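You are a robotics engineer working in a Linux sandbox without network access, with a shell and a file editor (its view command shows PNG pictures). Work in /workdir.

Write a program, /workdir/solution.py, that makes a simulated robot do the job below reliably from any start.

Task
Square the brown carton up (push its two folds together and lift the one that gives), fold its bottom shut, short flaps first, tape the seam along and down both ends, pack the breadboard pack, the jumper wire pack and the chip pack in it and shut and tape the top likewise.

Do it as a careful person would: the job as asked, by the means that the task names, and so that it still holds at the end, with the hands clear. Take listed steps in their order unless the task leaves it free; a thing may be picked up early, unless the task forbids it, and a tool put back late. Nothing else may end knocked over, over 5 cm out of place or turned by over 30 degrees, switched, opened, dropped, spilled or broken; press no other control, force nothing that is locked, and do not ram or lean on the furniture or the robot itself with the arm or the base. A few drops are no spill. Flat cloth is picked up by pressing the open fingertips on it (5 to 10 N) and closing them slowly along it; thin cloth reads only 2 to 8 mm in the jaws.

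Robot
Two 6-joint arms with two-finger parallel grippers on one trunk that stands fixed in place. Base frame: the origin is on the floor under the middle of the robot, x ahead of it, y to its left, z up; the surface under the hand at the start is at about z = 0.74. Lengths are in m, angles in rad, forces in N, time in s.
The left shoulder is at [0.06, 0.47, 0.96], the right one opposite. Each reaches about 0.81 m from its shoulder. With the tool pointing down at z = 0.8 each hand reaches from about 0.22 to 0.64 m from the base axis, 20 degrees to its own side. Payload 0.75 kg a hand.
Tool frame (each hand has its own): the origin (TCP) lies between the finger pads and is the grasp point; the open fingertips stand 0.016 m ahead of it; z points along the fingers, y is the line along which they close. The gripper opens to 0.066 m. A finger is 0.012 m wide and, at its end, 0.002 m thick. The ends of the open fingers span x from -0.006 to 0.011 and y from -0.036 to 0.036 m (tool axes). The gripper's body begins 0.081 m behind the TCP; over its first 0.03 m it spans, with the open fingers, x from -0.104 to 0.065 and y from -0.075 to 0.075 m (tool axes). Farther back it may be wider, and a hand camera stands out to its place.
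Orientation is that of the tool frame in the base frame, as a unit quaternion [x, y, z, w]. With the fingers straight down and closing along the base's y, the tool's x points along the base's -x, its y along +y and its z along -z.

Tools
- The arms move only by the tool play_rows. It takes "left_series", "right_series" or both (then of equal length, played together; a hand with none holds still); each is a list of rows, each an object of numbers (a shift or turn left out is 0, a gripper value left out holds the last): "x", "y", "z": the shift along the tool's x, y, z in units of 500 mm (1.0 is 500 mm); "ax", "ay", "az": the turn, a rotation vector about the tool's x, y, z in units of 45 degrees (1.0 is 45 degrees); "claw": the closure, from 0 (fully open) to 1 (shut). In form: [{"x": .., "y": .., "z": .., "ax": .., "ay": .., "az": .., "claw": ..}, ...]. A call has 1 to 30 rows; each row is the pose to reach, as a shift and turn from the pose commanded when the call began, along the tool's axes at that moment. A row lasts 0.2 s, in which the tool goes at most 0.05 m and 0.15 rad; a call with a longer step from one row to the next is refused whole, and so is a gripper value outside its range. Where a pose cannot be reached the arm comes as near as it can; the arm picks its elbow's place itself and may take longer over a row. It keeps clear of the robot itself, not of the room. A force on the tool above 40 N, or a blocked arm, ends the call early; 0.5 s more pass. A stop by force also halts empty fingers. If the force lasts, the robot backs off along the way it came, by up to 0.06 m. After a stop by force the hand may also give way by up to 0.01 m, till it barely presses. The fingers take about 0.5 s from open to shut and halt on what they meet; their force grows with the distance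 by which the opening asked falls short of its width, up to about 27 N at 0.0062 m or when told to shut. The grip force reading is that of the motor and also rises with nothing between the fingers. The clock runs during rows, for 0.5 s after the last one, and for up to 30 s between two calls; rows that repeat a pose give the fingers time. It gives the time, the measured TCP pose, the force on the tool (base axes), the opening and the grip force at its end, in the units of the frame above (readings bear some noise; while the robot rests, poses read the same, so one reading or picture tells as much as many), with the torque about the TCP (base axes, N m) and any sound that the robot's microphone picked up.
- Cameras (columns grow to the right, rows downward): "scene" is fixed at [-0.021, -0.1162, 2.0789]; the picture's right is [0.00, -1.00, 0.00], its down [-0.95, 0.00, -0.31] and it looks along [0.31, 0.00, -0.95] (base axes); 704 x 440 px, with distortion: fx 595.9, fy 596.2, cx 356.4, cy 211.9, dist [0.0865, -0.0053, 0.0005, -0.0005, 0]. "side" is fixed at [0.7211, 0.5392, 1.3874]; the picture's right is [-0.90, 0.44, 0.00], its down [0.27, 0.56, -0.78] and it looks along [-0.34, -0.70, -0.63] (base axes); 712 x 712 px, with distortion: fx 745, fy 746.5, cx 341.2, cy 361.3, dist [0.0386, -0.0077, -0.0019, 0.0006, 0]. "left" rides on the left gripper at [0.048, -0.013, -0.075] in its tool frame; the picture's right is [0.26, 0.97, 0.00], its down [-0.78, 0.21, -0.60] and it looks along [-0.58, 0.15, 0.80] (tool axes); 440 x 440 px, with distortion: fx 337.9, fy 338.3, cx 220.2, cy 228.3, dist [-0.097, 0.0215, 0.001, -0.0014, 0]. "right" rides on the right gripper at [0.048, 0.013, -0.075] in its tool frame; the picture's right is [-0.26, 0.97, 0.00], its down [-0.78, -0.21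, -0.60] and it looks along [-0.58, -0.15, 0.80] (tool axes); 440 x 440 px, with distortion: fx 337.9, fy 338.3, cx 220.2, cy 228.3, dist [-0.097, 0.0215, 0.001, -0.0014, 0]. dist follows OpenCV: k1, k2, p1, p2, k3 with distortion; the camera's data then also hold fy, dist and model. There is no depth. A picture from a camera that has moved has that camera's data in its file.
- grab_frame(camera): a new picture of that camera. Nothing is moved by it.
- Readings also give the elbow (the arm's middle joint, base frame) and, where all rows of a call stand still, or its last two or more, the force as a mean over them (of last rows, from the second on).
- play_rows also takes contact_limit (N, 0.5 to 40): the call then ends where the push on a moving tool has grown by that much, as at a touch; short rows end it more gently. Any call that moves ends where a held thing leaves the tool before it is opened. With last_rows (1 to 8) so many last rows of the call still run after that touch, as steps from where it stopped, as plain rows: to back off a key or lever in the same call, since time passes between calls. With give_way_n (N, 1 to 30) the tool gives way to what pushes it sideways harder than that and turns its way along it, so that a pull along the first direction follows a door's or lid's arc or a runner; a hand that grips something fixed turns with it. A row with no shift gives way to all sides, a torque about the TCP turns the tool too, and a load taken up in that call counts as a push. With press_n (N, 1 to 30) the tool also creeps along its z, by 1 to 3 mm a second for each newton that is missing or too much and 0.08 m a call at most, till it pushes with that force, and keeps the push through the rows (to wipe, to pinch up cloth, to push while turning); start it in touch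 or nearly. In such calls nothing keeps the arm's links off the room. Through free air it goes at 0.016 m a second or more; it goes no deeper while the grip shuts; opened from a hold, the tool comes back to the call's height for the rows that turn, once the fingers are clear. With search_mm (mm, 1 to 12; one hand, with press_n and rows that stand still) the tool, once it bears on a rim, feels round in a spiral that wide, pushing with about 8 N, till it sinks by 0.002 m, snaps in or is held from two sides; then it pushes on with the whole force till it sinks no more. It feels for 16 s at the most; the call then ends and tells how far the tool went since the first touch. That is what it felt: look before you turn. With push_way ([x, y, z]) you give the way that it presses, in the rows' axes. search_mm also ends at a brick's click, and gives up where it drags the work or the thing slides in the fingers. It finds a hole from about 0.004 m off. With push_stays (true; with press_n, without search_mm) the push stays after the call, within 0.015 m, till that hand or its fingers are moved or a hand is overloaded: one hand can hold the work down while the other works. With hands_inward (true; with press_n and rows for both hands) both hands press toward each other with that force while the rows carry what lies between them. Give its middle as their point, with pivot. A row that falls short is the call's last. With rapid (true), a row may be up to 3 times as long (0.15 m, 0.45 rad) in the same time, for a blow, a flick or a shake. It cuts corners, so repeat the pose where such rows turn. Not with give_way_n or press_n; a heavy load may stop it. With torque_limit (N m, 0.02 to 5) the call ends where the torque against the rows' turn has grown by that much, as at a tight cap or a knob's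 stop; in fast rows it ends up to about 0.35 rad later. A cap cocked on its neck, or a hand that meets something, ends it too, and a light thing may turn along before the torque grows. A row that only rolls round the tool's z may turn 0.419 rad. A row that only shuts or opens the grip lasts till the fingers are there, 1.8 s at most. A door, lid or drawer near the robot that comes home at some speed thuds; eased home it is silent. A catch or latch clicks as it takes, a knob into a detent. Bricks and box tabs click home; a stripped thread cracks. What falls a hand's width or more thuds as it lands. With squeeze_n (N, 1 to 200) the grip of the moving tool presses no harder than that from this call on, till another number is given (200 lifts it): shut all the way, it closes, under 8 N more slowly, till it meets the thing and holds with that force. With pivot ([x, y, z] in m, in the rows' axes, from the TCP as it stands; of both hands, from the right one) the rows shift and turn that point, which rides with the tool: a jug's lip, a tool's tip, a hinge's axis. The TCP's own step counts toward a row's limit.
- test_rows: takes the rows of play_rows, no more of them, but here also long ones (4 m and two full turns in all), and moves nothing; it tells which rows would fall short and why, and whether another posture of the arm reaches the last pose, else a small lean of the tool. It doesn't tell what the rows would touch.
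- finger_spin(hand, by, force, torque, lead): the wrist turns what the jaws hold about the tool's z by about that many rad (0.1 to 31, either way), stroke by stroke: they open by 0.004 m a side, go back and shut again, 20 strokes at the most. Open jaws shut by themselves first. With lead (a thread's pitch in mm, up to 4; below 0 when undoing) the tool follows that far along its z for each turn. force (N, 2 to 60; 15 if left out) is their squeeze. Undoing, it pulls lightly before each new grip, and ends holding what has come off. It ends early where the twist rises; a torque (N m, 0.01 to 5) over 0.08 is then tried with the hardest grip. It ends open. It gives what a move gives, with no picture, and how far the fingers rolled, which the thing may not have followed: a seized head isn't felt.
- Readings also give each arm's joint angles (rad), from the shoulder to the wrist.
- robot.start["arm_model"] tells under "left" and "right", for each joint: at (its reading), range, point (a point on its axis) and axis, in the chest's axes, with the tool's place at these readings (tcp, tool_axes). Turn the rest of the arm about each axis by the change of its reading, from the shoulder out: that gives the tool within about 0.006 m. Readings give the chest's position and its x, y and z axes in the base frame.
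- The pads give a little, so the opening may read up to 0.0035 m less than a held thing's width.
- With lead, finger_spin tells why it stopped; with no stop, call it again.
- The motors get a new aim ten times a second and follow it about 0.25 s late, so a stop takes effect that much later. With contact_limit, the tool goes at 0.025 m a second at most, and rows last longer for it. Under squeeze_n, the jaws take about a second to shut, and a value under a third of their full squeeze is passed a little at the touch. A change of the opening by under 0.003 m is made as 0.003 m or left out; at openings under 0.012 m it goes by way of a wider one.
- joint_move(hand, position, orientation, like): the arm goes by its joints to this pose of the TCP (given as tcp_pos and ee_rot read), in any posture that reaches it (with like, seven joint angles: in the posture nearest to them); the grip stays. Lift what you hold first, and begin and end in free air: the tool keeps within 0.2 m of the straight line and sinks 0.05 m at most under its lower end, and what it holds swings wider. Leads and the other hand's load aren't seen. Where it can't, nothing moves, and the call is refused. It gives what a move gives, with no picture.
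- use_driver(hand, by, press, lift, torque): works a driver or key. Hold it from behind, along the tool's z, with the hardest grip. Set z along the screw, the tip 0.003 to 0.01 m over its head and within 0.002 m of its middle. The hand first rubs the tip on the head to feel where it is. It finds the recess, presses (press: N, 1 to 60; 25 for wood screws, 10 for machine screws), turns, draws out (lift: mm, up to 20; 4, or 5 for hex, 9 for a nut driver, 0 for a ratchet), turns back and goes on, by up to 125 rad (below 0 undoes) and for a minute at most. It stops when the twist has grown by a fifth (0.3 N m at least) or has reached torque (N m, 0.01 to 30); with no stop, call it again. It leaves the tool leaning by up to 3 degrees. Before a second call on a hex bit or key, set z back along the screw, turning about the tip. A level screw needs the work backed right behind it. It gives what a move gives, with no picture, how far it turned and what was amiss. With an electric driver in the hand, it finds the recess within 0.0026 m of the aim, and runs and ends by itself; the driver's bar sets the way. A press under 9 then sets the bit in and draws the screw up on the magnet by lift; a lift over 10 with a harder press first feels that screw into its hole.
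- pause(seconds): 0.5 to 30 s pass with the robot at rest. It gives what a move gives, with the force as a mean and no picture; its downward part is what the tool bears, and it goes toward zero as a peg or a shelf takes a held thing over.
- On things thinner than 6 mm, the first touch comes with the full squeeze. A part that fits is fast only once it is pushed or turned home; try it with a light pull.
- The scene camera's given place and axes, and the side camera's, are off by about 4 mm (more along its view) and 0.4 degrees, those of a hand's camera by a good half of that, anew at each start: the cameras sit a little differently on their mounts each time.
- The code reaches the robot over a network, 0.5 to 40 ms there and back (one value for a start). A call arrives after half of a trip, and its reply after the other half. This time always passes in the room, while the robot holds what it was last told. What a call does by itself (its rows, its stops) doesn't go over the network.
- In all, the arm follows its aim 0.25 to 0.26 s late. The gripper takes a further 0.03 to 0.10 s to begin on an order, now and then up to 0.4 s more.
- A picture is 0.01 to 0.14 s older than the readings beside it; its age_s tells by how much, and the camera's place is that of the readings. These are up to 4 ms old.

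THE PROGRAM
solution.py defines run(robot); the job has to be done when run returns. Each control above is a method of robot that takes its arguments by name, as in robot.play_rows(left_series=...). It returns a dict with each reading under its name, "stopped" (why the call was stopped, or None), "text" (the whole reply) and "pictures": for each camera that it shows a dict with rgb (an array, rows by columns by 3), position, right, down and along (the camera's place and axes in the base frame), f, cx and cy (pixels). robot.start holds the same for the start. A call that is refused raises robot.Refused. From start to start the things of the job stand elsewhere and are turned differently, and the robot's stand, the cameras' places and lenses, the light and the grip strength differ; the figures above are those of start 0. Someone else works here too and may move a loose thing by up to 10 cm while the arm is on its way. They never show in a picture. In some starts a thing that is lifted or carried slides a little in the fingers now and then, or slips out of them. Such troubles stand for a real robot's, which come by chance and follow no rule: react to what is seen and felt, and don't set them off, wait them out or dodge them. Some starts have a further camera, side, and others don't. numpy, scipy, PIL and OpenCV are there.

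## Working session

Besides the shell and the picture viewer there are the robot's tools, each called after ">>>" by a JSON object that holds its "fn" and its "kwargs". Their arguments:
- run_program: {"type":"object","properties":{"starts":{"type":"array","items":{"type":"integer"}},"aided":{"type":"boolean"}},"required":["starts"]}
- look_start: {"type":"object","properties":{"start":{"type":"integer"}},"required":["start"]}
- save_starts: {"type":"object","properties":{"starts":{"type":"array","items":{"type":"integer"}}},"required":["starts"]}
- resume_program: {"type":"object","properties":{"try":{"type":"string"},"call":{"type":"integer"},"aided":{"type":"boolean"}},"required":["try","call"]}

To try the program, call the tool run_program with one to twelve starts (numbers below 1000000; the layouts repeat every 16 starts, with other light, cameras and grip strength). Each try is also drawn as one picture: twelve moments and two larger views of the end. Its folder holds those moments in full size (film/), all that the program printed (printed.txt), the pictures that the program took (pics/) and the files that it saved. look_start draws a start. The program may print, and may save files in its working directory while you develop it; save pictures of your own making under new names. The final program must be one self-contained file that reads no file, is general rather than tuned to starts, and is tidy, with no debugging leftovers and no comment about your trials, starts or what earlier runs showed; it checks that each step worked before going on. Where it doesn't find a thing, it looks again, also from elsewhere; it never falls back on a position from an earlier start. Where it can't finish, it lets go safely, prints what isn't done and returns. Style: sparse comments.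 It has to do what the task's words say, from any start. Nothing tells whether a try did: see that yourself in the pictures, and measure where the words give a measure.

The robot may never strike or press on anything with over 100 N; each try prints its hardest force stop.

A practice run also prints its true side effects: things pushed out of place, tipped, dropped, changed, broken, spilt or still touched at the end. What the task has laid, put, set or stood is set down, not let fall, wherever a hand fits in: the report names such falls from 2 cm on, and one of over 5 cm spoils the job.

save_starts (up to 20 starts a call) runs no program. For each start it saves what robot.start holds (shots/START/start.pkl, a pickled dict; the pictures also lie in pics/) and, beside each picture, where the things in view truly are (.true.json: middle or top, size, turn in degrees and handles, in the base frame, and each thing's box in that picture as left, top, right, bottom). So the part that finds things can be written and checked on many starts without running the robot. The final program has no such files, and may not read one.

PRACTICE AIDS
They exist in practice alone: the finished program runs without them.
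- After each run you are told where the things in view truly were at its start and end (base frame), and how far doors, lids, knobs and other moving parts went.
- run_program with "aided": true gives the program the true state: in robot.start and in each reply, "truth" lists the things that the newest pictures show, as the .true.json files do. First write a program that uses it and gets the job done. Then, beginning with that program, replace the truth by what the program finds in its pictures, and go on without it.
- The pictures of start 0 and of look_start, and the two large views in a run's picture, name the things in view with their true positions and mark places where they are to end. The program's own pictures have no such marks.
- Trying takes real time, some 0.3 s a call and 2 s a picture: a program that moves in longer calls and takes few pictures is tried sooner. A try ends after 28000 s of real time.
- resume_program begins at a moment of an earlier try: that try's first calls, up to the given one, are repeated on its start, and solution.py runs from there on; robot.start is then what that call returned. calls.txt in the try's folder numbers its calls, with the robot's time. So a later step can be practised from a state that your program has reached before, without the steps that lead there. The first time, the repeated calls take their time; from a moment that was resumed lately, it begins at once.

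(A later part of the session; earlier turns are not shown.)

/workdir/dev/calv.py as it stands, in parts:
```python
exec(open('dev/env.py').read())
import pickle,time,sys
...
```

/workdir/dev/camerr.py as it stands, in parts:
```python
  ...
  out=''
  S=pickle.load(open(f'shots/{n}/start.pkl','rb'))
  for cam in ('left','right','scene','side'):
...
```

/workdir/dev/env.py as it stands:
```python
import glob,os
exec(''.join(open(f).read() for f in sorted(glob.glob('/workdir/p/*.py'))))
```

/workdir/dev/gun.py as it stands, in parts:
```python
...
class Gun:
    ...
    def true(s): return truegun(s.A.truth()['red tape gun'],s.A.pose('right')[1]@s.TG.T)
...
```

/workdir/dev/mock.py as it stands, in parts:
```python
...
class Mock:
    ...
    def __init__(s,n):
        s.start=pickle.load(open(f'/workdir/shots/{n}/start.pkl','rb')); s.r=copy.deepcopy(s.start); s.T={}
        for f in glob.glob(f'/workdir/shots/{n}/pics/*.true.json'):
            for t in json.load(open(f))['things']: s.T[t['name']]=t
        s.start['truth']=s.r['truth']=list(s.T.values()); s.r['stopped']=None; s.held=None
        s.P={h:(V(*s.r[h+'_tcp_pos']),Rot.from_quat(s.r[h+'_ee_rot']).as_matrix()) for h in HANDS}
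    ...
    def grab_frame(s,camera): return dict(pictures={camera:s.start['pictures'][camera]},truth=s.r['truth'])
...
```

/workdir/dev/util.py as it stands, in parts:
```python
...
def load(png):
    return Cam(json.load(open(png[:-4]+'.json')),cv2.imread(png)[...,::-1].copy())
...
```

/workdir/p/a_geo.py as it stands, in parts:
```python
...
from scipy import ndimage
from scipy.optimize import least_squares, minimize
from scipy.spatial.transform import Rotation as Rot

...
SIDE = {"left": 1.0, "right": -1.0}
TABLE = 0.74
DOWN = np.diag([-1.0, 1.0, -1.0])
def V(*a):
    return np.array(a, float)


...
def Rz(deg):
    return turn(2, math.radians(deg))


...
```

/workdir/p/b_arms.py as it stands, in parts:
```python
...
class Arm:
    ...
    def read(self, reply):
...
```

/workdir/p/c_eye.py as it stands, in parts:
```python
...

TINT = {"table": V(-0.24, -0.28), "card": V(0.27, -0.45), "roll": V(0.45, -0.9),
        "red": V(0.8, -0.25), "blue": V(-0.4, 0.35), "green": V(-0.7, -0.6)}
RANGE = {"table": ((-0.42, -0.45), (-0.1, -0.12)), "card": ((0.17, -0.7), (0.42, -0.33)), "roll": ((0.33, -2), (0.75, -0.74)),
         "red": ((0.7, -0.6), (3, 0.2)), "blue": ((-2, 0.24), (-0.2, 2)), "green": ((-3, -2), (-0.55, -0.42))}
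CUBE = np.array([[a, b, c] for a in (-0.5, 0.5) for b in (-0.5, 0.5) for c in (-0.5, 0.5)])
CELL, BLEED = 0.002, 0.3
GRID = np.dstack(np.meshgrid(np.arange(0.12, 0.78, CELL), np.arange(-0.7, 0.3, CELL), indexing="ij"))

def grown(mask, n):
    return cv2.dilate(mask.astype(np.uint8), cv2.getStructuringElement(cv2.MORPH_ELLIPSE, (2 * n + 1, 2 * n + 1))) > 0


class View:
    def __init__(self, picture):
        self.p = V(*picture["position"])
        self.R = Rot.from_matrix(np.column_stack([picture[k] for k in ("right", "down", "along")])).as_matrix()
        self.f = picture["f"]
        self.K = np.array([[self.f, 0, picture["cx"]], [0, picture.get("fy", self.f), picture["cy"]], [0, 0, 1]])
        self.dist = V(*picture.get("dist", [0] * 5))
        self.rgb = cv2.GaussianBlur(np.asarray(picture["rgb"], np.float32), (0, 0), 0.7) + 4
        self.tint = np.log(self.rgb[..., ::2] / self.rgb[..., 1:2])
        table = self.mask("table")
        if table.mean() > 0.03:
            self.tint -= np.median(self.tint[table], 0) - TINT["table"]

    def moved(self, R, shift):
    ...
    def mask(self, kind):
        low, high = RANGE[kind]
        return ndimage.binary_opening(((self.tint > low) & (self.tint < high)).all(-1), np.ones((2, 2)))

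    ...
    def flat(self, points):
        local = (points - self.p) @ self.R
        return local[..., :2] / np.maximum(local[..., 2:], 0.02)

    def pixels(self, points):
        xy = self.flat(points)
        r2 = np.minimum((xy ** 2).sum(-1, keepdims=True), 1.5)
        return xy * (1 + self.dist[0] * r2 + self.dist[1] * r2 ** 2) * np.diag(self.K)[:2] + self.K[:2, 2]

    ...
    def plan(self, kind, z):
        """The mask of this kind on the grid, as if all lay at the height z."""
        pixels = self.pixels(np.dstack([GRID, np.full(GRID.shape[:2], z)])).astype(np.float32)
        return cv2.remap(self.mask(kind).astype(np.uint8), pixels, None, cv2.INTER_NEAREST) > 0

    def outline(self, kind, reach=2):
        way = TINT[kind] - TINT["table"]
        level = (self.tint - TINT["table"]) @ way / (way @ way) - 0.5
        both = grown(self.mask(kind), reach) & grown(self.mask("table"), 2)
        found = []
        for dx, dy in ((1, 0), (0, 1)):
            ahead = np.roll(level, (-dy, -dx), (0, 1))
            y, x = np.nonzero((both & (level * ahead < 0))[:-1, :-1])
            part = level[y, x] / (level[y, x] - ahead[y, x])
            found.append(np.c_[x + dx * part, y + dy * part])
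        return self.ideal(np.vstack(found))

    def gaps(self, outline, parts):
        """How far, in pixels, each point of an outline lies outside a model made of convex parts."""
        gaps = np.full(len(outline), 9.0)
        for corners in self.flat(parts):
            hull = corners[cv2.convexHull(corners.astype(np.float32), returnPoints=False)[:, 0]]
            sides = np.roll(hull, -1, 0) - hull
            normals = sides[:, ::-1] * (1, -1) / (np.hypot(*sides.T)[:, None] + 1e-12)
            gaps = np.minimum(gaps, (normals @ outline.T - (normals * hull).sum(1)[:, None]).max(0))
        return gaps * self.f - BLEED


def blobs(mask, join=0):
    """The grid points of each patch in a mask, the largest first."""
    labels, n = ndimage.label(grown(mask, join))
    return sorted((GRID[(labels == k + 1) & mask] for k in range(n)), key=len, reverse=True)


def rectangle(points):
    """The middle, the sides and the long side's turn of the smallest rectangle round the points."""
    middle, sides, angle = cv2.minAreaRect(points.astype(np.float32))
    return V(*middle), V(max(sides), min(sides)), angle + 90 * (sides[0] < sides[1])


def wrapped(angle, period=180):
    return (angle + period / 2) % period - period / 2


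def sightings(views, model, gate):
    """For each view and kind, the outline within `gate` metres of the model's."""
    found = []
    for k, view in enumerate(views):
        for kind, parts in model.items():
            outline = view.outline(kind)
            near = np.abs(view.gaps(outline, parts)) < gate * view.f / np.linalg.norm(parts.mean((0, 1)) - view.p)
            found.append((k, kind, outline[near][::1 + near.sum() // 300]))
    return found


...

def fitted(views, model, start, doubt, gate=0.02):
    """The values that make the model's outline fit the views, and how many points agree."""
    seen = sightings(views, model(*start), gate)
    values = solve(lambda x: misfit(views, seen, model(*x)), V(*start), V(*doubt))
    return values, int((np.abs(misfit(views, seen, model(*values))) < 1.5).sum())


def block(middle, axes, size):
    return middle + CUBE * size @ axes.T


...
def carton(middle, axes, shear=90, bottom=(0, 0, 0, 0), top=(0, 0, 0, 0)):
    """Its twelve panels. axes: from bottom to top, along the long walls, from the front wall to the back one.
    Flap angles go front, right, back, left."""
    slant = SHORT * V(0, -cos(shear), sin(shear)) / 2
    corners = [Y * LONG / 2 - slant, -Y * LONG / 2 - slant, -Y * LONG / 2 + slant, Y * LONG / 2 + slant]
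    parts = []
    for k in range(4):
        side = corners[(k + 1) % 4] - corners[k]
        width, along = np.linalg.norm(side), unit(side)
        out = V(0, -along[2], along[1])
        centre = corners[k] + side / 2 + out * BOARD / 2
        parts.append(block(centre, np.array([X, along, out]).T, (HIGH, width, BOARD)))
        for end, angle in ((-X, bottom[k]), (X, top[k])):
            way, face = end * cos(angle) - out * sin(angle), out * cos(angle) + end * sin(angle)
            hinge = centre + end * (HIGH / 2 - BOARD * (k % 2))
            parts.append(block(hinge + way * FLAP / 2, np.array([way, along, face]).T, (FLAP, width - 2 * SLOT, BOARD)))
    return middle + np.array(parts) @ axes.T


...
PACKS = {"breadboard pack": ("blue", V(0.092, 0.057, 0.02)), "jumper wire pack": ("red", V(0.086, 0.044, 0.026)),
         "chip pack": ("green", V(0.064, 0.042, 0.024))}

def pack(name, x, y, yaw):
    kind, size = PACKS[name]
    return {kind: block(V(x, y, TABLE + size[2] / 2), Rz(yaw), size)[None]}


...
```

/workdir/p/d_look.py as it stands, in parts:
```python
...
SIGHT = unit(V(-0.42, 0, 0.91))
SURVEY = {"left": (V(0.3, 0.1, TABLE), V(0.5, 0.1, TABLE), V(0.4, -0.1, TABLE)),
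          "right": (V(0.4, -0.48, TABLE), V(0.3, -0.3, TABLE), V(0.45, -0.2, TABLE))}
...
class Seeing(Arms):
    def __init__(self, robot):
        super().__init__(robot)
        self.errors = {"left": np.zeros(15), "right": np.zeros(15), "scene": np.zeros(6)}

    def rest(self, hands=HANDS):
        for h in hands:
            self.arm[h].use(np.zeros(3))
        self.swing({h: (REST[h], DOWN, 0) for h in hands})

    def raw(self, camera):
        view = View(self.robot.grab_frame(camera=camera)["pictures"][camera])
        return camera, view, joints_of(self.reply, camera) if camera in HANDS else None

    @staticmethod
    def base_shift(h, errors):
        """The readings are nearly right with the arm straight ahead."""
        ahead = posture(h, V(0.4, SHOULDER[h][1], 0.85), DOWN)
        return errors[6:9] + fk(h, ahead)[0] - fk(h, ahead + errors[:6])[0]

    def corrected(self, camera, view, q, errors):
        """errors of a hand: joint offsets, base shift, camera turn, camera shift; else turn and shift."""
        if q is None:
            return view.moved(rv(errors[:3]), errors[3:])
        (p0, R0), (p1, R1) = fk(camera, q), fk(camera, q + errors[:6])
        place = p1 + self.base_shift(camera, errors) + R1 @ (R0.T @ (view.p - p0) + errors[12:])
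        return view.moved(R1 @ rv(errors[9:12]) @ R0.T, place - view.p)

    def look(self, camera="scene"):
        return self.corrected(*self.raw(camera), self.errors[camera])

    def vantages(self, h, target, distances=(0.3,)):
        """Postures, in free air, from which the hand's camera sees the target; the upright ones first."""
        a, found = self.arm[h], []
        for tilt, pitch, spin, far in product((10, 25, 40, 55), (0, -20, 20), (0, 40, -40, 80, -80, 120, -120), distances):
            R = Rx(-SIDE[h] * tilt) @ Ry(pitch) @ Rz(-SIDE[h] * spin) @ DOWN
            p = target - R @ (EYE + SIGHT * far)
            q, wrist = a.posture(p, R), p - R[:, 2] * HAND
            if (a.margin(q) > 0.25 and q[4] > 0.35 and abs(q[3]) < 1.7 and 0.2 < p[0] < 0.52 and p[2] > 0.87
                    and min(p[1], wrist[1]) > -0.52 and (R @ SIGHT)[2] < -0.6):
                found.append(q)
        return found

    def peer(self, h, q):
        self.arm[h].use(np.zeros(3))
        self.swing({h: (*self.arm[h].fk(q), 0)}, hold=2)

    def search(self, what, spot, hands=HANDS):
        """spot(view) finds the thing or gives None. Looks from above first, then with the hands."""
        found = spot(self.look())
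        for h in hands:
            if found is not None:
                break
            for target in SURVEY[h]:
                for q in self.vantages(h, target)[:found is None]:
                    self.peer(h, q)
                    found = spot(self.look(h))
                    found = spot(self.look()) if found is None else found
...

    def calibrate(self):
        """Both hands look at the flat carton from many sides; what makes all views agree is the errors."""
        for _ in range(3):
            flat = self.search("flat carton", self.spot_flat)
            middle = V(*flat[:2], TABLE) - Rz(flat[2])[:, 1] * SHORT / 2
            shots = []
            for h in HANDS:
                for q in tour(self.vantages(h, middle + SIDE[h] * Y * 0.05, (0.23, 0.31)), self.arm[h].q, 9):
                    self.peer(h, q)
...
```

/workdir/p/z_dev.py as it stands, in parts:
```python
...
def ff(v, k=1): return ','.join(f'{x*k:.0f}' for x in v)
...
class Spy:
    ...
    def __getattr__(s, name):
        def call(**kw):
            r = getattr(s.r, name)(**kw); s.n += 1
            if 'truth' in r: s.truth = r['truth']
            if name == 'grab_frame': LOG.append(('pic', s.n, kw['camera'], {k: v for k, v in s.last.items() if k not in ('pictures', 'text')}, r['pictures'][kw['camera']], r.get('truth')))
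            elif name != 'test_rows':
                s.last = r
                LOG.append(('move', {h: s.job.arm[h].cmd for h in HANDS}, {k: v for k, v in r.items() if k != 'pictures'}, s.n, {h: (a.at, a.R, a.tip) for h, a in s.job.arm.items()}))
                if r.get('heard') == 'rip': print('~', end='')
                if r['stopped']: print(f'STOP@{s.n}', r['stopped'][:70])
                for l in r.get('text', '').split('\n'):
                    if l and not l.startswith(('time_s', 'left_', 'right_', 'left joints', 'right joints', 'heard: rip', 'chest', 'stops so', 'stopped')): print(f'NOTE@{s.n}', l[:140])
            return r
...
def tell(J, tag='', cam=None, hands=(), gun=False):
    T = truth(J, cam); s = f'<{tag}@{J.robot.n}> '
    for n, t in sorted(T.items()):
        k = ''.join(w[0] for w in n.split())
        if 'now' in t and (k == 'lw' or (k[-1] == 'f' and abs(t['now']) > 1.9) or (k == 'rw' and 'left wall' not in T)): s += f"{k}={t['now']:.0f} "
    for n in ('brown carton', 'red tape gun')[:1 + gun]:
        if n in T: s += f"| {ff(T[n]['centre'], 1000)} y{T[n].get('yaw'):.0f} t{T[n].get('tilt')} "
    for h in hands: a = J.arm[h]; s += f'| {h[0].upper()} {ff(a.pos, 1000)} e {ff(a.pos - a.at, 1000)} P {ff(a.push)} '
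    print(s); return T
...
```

View /workdir/v/c7.png

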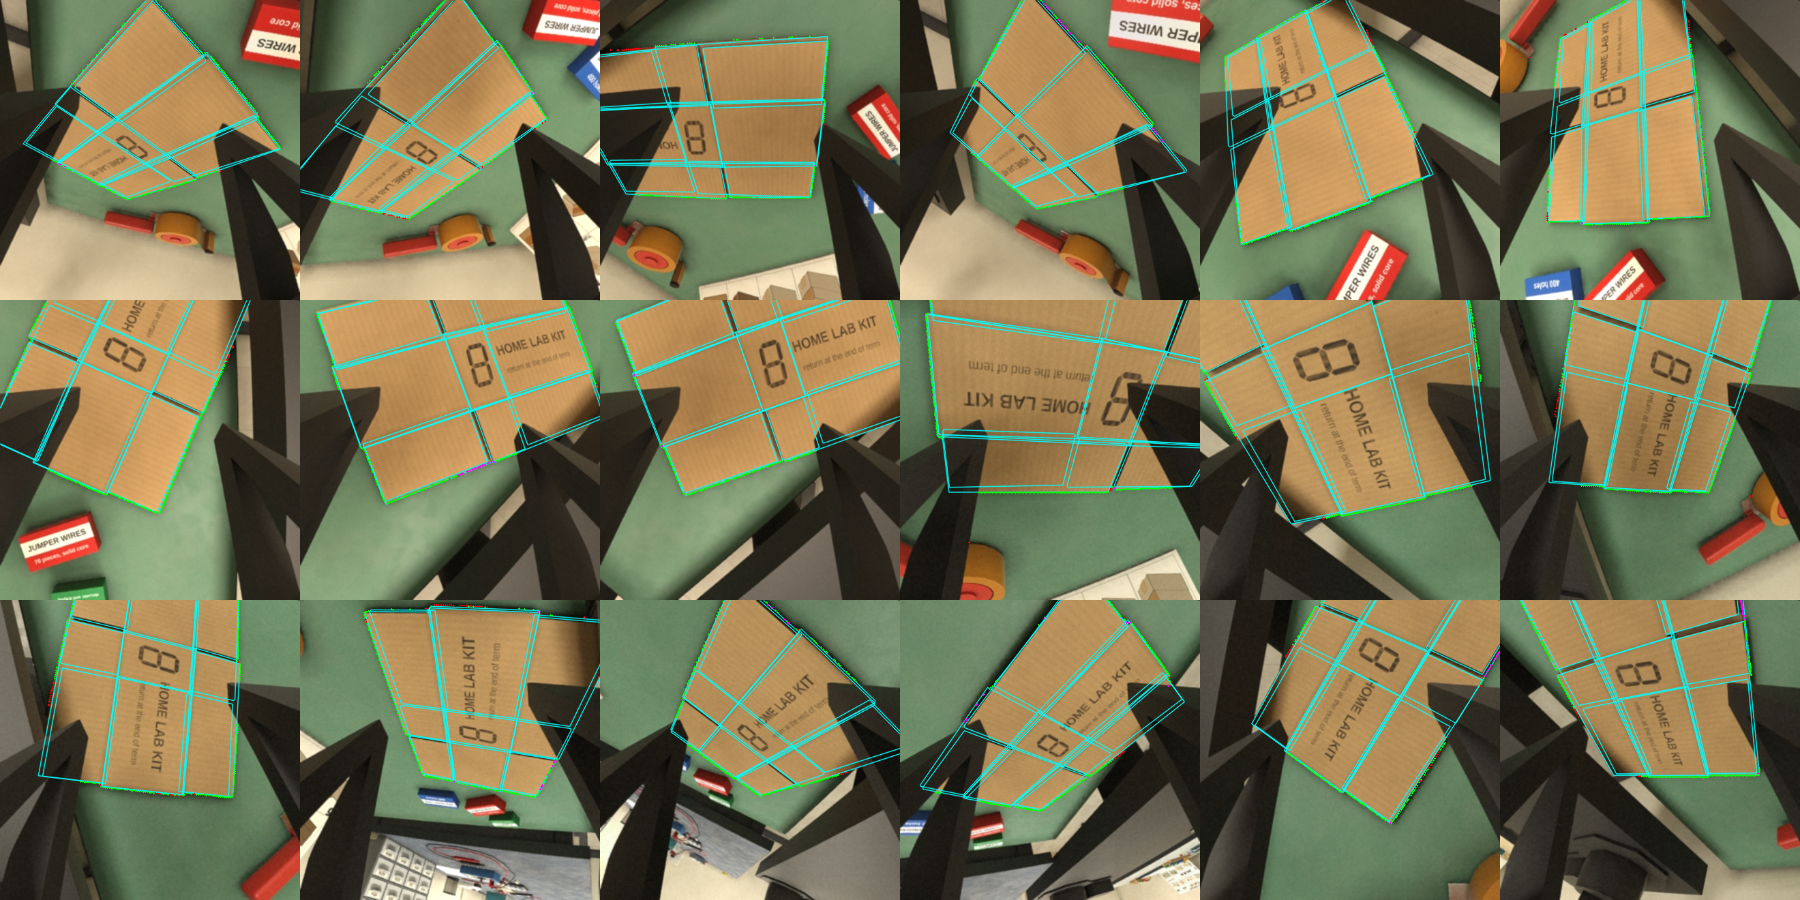

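```bash
cd /workdir; sed -i 's/hinge = centre + end \* (HIGH \/ 2 - BOARD \* (k % 2))/hinge = centre + end * (HIGH \/ 2 + 0.001 - BOARD * (k % 2))/' p/c_eye.py
cat > dev/t.py <<'E'
exec(open('dev/env.py').read())
import pickle,json
ims=[]
G=np.dstack(np.meshgrid(np.arange(0.8,0.1,-0.0025),np.arange(0.45,-0.72,-0.0025),indexing='ij'))
for n in range(16):
  S=pickle.load(open(f'shots/{n}/start.pkl','rb')); T={}
  for f in glob.glob(f'shots/{n}/pics/*.true.json'): T.update({t['name']:t for t in json.load(open(f))['things']})
  v=View(S['pictures']['scene']); g=T['red tape gun']; r=V(*g['centre'])+Rz(g['yaw'])@V(.0367,.0113,0)
  print(n,np.round(r[:2],2),g['yaw'],end=' | ')
  im=cv2.remap(S['pictures']['scene']['rgb'][...,::-1].copy(),v.pixels(np.dstack([G,np.full(G.shape[:2],0.76)])).astype(np.float32),None,cv2.INTER_LINEAR)
  for x in np.arange(0.2,0.8,0.1):
    for y in np.arange(-0.7,0.45,0.1): cv2.circle(im,(int((0.45-y)/0.0025),int((0.8-x)/0.0025)),2 if abs(y)<0.01 or abs(x-0.4)<0.01 else 1,(0,255,255),-1)
  cv2.putText(im,str(n),(3,14),0,0.5,(0,255,255),1); ims.append(im)
cv2.imwrite('v/m.png',np.vstack([np.hstack(ims[i:i+4]) for i in range(0,16,4)]))
E
python3 dev/t.py
```

```text
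0 [ 0.46 -0.47] 2.0 | 1 [ 0.55 -0.5 ] 12.0 | 2 [ 0.45 -0.49] 10.0 | Traceback (most recent call last):
  File "/workdir/dev/t.py", line 8, in <module>
    v=View(S['pictures']['scene']); g=T['red tape gun']; r=V(*g['centre'])+Rz(g['yaw'])@V(.0367,.0113,0)
                                      ~^^^^^^^^^^^^^^^^
KeyError: 'red tape gun'
```

View /workdir/v/m.png

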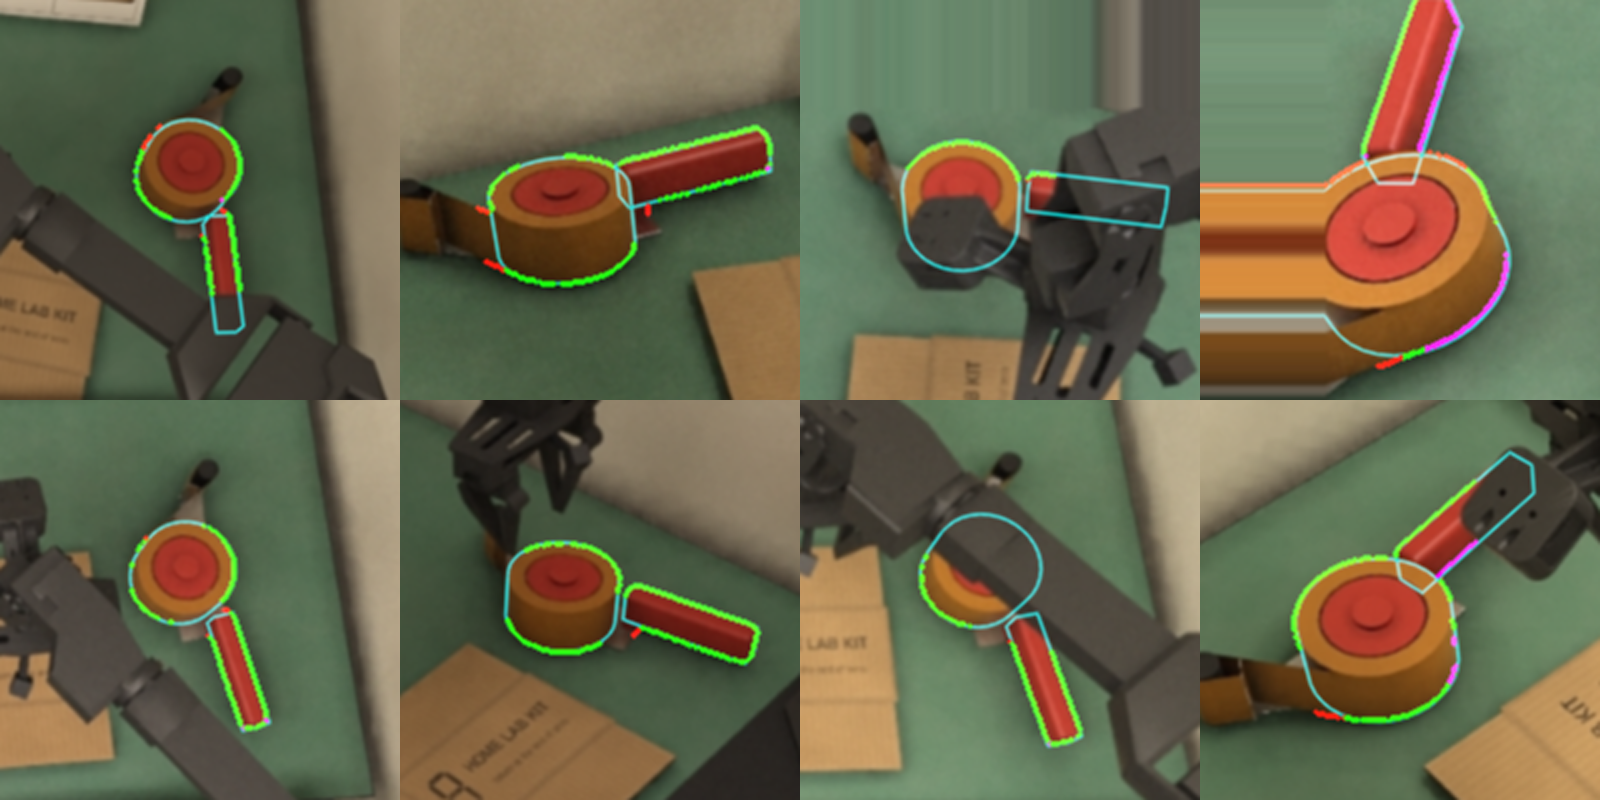

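```bash
cd /workdir; sed -i "s/g=T\['red tape gun'\];/g=T.get('red tape gun',dict(centre=[0,0,0],yaw=0));/" dev/t.py; python3 dev/t.py
```

```text
0 [ 0.46 -0.47] 2.0 | 1 [ 0.55 -0.5 ] 12.0 | 2 [ 0.45 -0.49] 10.0 | 3 [0.04 0.01] 0 | 4 [ 0.45 -0.44] 10.0 | 5 [ 0.52 -0.41] 28.0 | 6 [ 0.53 -0.4 ] 23.0 | 7 [ 0.53 -0.46] 15.0 | 8 [0.04 0.01] 0 | 9 [ 0.47 -0.48] 10.0 | 10 [ 0.5  -0.45] 9.0 | 11 [ 0.4  -0.42] 8.0 | 12 [ 0.53 -0.42] 13.0 | 13 [ 0.46 -0.52] 16.0 | 14 [ 0.48 -0.45] -1.0 | 15 [ 0.47 -0.49] 25.0 | 
```

View /workdir/v/m.png

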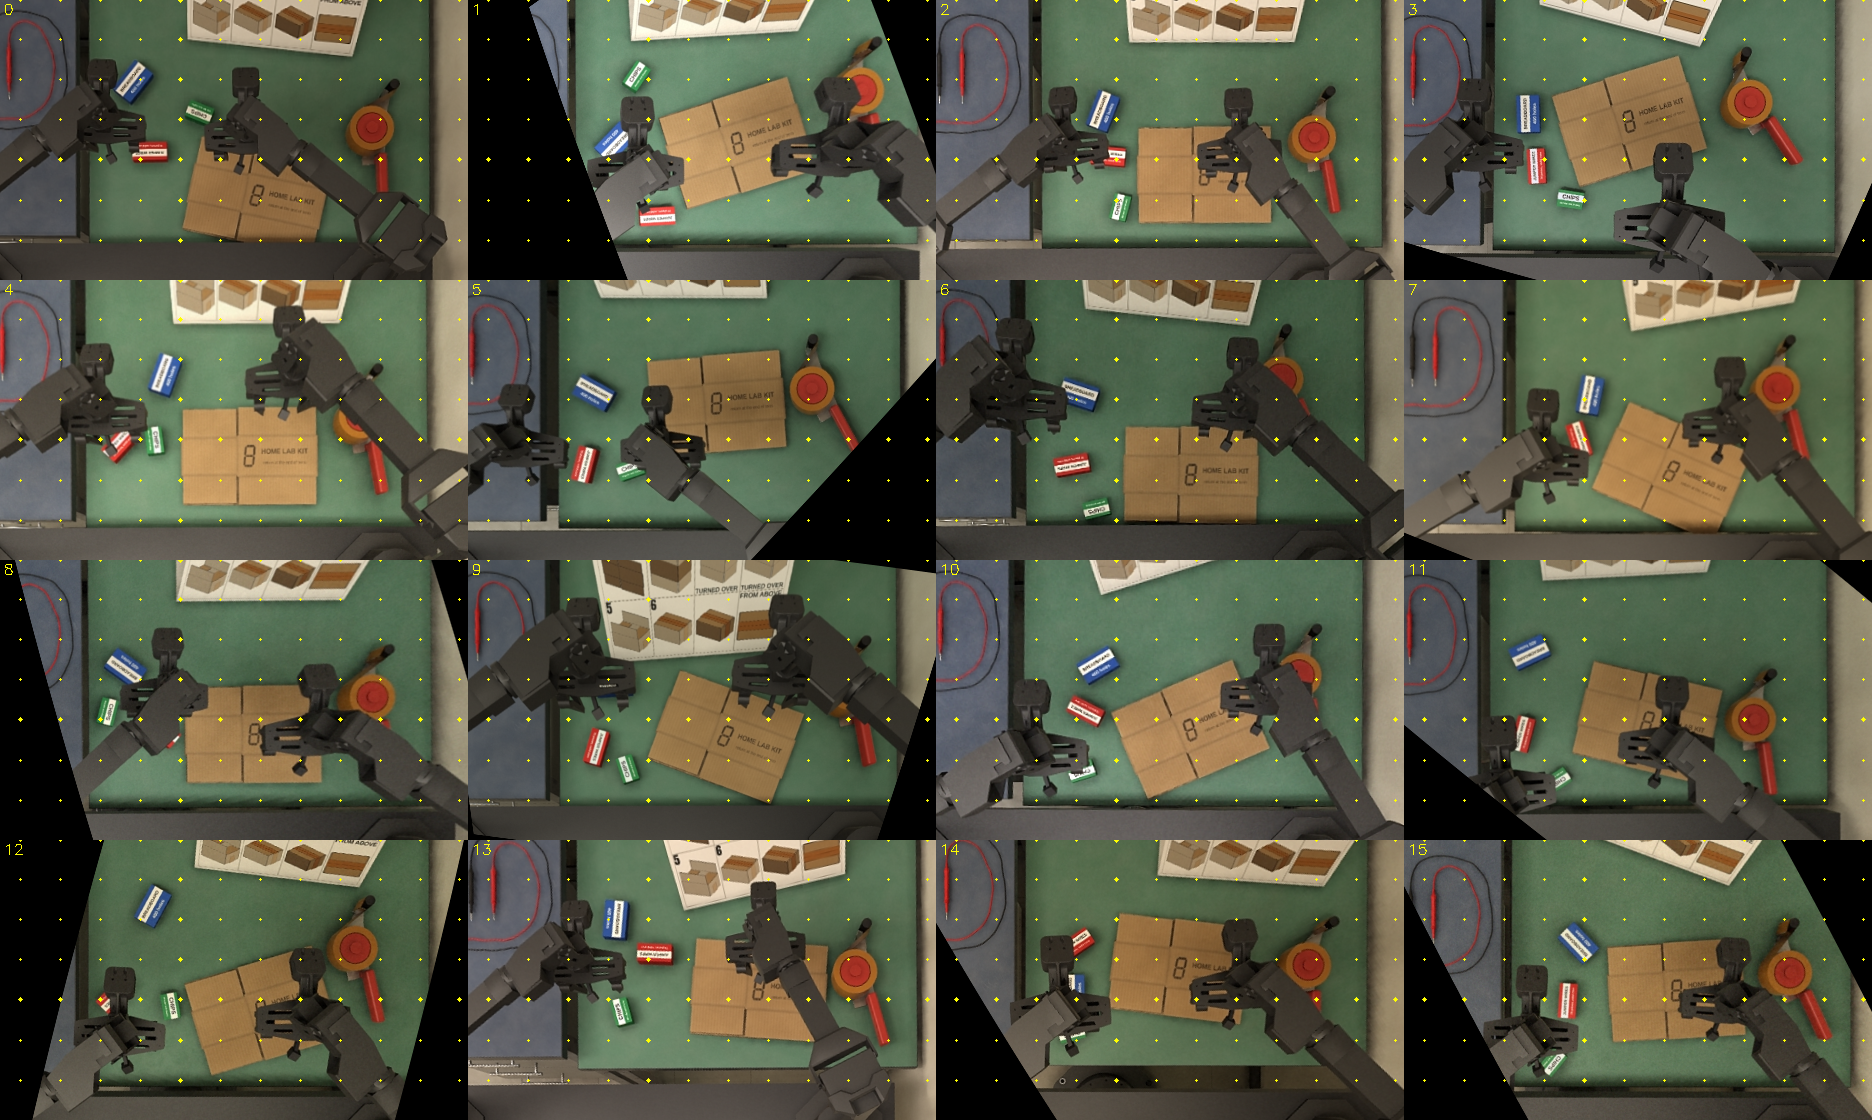

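```bash
cd /workdir
python3 - <<'E'
s=open('p/c_eye.py').read()
s=s.replace('''TINT = {"table": V(-0.24, -0.28), "card"''','''TINT = {"table": V(-0.24, -0.28), "bench": V(-0.04, 0.07), "card"''')
s=s.replace('''RANGE = {"table": ((-0.42, -0.45), (-0.1, -0.12)), "card": ((0.17, -0.7), (0.42, -0.33)), "roll": ((0.33, -2), (0.75, -0.74)),
         "red"''','''RANGE = {"table": ((-0.42, -0.45), (-0.1, -0.12)), "bench": ((-0.15, -0.04), (0.04, 0.19)),
         "card": ((0.17, -0.7), (0.42, -0.33)), "roll": ((0.33, -2), (0.75, -0.74)),
         "red"''')
s=s.replace("def __init__(self, picture):","def __init__(self, picture, cast=0.0):").replace('''        self.tint = np.log(self.rgb[..., ::2] / self.rgb[..., 1:2])
        table = self.mask("table")
        if table.mean() > 0.03:
            self.tint -= np.median(self.tint[table], 0) - TINT["table"]
''','''        self.tint = np.log(self.rgb[..., ::2] / self.rgb[..., 1:2]) - cast
        table = self.mask("table")
        more = np.median(self.tint[table], 0) - TINT["table"] if table.mean() > 0.08 else 0.0
        self.tint, self.cast = self.tint - more, cast + more
''')
s=s.replace('''    def outline(self, kind, reach=2):
        way = TINT[kind] - TINT["table"]
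        level = (self.tint - TINT["table"]) @ way / (way @ way) - 0.5
        both = grown(self.mask(kind), reach) & grown(self.mask("table"), 2)''','''    def outline(self, kind, ground="table"):
        way = TINT[kind] - TINT[ground]
        level = (self.tint - TINT[ground]) @ way / (way @ way) - 0.5
        both = grown(self.mask(kind), 2) & grown(self.mask(ground), 2)''')
s=s.replace("def sightings(views, model, gate):","def sightings(views, model, gate, ground=\"table\"):").replace("outline = view.outline(kind)","outline = view.outline(kind, ground)")
s=s.replace("gate=0.02):","gate=0.02, ground=\"table\"):").replace("model(*start), gate)","model(*start), gate, ground)")
s=s.replace("np.arange(-0.7, 0.3, CELL)","np.arange(-0.7, 0.7, CELL)")
s=s.replace('''def pack(name, x, y, yaw):
    kind, size = PACKS[name]
    return {kind: block(V(x, y, TABLE + size[2] / 2), Rz(yaw), size)[None]}
''','''class Pack:
    """A pack as it lies: its middle, its turn, and its length, width and height."""

    def __init__(self, name, middle, yaw, size):
        self.name, self.middle, self.yaw, self.size = name, middle, yaw, size
        self.ground = middle[2] - size[2] / 2

    def depth(self, points):
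        """How far the points are inside it."""
        return (self.size / 2 - np.abs((points - self.middle) @ Rz(self.yaw))).min(-1)
''')
s=s.replace("TABLE = 0.74","TABLE, BENCH = 0.74, 0.8")
open('p/c_eye.py','w').write(s)
s=open('p/a_geo.py').read().replace("TABLE = 0.74","TABLE, BENCH = 0.74, 0.8"); open('p/a_geo.py','w').write(s)

s=open('p/d_look.py').read()
s=s.replace('''        view = View(self.robot.grab_frame(camera=camera)["pictures"][camera])
''','''        view = View(self.robot.grab_frame(camera=camera)["pictures"][camera], self.cast.get(camera, 0.0))
        self.cast[camera] = view.cast
''').replace('''"scene": np.zeros(6)}
''','''"scene": np.zeros(6)}
        self.cast = {}
''',1)
s=s.replace("V(0.4, -0.1, TABLE)),","V(0.4, -0.1, TABLE), V(0.36, 0.42, BENCH)),")
s=s.replace('''    def calibrate(self):''','''    @staticmethod
    def spot_gun(view):
        handles = view.plan("red", TABLE + 0.04)
        for points in blobs(view.plan("roll", TABLE + 0.05) & (GRID[..., 0] < 0.66), 2)[:2]:
            if len(points) > 700:
                (x, y), _ = cv2.minEnclosingCircle(points[np.linalg.norm(points - np.median(points, 0), axis=1) < 0.07].astype(np.float32))
                red = np.c_[GRID[handles] - (x, y), np.zeros(handles.sum())]
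                covered = lambda yaw: (np.abs(red @ Rz(yaw) - V(-0.125, -0.026, 0)) < (0.06, 0.015, 1)).all(1).sum()
                yaw = max(range(-180, 180, 5), key=covered)
                pose, agree = fitted([view], gun, (x, y, yaw), (0.02, 0.02, 10))
                if covered(yaw) > 250 and agree > 60:
                    return pose

    @staticmethod
    def spot_pack(view, name):
        kind, size = PACKS[name]
        best, found = 0.0, None
        for ground, z in (("table", TABLE), ("bench", BENCH)):
            around = view.plan(ground, z)
            for points in blobs(view.plan(kind, z + size[2]), 7)[:4]:
                middle, sides, yaw = rectangle(points)
                ring = np.abs(np.linalg.norm(GRID - middle, axis=2) - size[0] * 0.7) < 0.01
                if len(points) < 60 or sides[0] > size[0] + 0.04 or around[ring].mean() < 0.3:
                    continue
                for lie in (size, size[[0, 2, 1]], size[[1, 2, 0]]):
                    model = lambda x, y, turn: {kind: block(V(x, y, z + lie[2] / 2), Rz(turn), lie)[None]}
                    for start in (yaw, yaw + 90):
                        (x, y, turn), _ = fitted([view], model, (*middle, start), (0.015, 0.015, 20), 0.03, ground)
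                        score = view.traced(model(x, y, turn)[kind][0], view.outline(kind, ground)) * (1 if lie is size else 0.8)
                        if score > best:
                            best, found = score, Pack(name, V(x, y, z + lie[2] / 2), turn, lie)
                    if best > 0.6:
                        break
        return found if best > 0.4 else None

    def calibrate(self):''')
open('p/d_look.py','w').write(s)
s=open('p/c_eye.py').read()
s=s.replace('''def blobs(''','''def blobs(''').replace('''        return gaps * self.f - BLEED
''','''        return gaps * self.f - BLEED

    def traced(self, corners, outline):
        """The share of a convex part's edge along which the outline runs."""
        hull = cv2.convexHull(self.flat(corners).astype(np.float32))[:, 0]
        sides = np.roll(hull, -1, 0) - hull
        edge = np.vstack([p + side * np.linspace(0, 1, 1 + min(int(np.hypot(*side) * self.f / 2), 300), False)[:, None]
                          for p, side in zip(hull, sides)])
        return (KDTree(outline).query(edge)[0] * self.f < 2).mean() if len(outline) else 0.0
''')
open('p/c_eye.py','w').write(s)
s=open('p/a_geo.py').read().replace("from scipy.optimize import least_squares, minimize\n","from scipy.spatial import KDTree\n"); open('p/a_geo.py','w').write(s)
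s=open('dev/env.py').read(); open('dev/env.py','w').write("from scipy.optimize import least_squares\n"+s)
E
cat > dev/t.py <<'E'
exec(open('dev/env.py').read())
import pickle,json,time
for n in range(16):
  S=pickle.load(open(f'shots/{n}/start.pkl','rb')); T={}
  for f in glob.glob(f'shots/{n}/pics/*.true.json'): T.update({t['name']:t for t in json.load(open(f))['things']})
  o=''
  for cam in ('scene','side'):
    v=View(S['pictures'][cam]); t0=time.time()
    for k in PACKS:
        p=Seeing.spot_pack(v,k); t=T.get(k)
        o+=' '+('-' if p is None else ff(p.middle-t['centre'],1e3)+'/%.0f'%wrapped(p.yaw-t['yaw']) if t else '?')
    g=T.get('red tape gun'); p=Seeing.spot_gun(v)
    o+=' G '+('-' if p is None else str(p.round(2)) if not g else ff(p[:2]-(V(*g['centre'])+Rz(g['yaw'])@V(.0367,.0113,0))[:2],1e3)+'/%.0f'%(p[2]-g['yaw']))+' t%.1f |'%(time.time()-t0)
  print(n,o)
E
python3 dev/t.py
```

```text
0  5,1,0/-1 6,0,0/-1 5,0,0/2 G 6,0/1 t1.5 | 5,-2,0/-0 4,-2,0/0 5,-2,0/-1 G 11,-5/2 t1.3 |
1  7,-1,0/0 7,-3,0/2 9,-1,0/-0 G - t1.1 | -3,-2,0/-0 -0,-2,0/-0 10,-0,20/-7 G -1,-0/0 t1.6 |
2  0,9,0/-0 1,8,0/1 2,7,0/2 G 2,8/0 t1.9 | - 3,4,0/1 3,4,0/-1 G 3,3/-0 t1.0 |
3  -6,-3,0/-0 -7,-2,0/-1 -7,-2,0/0 G [ 0.54 -0.4  33.79] t0.9 | 2,-1,0/-0 1,-1,0/-1 1,-1,0/-2 G [ 0.55 -0.39 35.43] t1.2 |
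4  -1,9,0/0 -3,9,0/-0 -1,8,0/1 G -1,3/1 t1.8 | 1,1,0/0 3,0,0/-0 4,0,0/-1 G 2,2/-0 t1.2 |
5  -0,1,0/0 -0,2,0/-0 - G 2,-2/1 t1.3 | -4,3,0/0 -5,4,0/-0 -5,2,0/1 G -2,1/1 t1.2 |
6  6,2,0/-0 6,0,0/0 5,-1,0/2 G - t1.0 | 1,-2,0/-0 2,-1,0/-0 0,-2,0/-0 G 0,-5/0 t1.2 |
7  -10,-5,0/-0 -9,-6,0/2 - G -11,-6/0 t1.0 | -4,-3,0/0 -4,-4,0/-0 -4,-2,0/0 G -3,-7/-0 t1.2 |
8  0,-5,0/0 - -0,-5,0/1 G - t0.7 | -1,-7,0/0 -1,-8,0/1 - G [ 0.45 -0.46 10.04] t1.8 |
9  - -2,-4,0/1 -1,-6,0/-0 G - t1.0 | 5,0,0/0 - 5,0,0/-0 G 6,-0/0 t1.3 |
10  4,5,0/-0 5,6,0/1 - G - t1.0 | - 2,1,0/0 1,-0,0/-0 G 4,-4/0 t0.9 |
11  1,8,0/0 3,7,0/1 - G 4,8/0 t1.3 | -5,4,0/0 -4,4,0/-0 -7,5,0/3 G 33,0/-2 t1.6 |
12  1,2,0/-1 - 2,1,0/0 G 1,-3/-0 t0.7 | 1,-1,0/-1 2,-1,0/0 1,-1,0/-0 G 2,2/46 t1.5 |
13  1,4,0/0 2,3,0/1 2,2,0/1 G 6,4/0 t1.0 | -5,4,0/-0 -6,4,0/0 -7,4,0/0 G -1,5/0 t1.1 |
14  - 7,-4,0/1 - G - t1.2 | -3,-2,0/-0 -2,-2,0/0 -3,-1,0/-1 G - t1.8 |
15  -1,1,0/-0 -0,1,0/1 - G -1,-0/-0 t0.7 | -3,2,0/-0 -2,4,0/-0 -1,3,0/1 G -2,5/-0 t1.2 |
```

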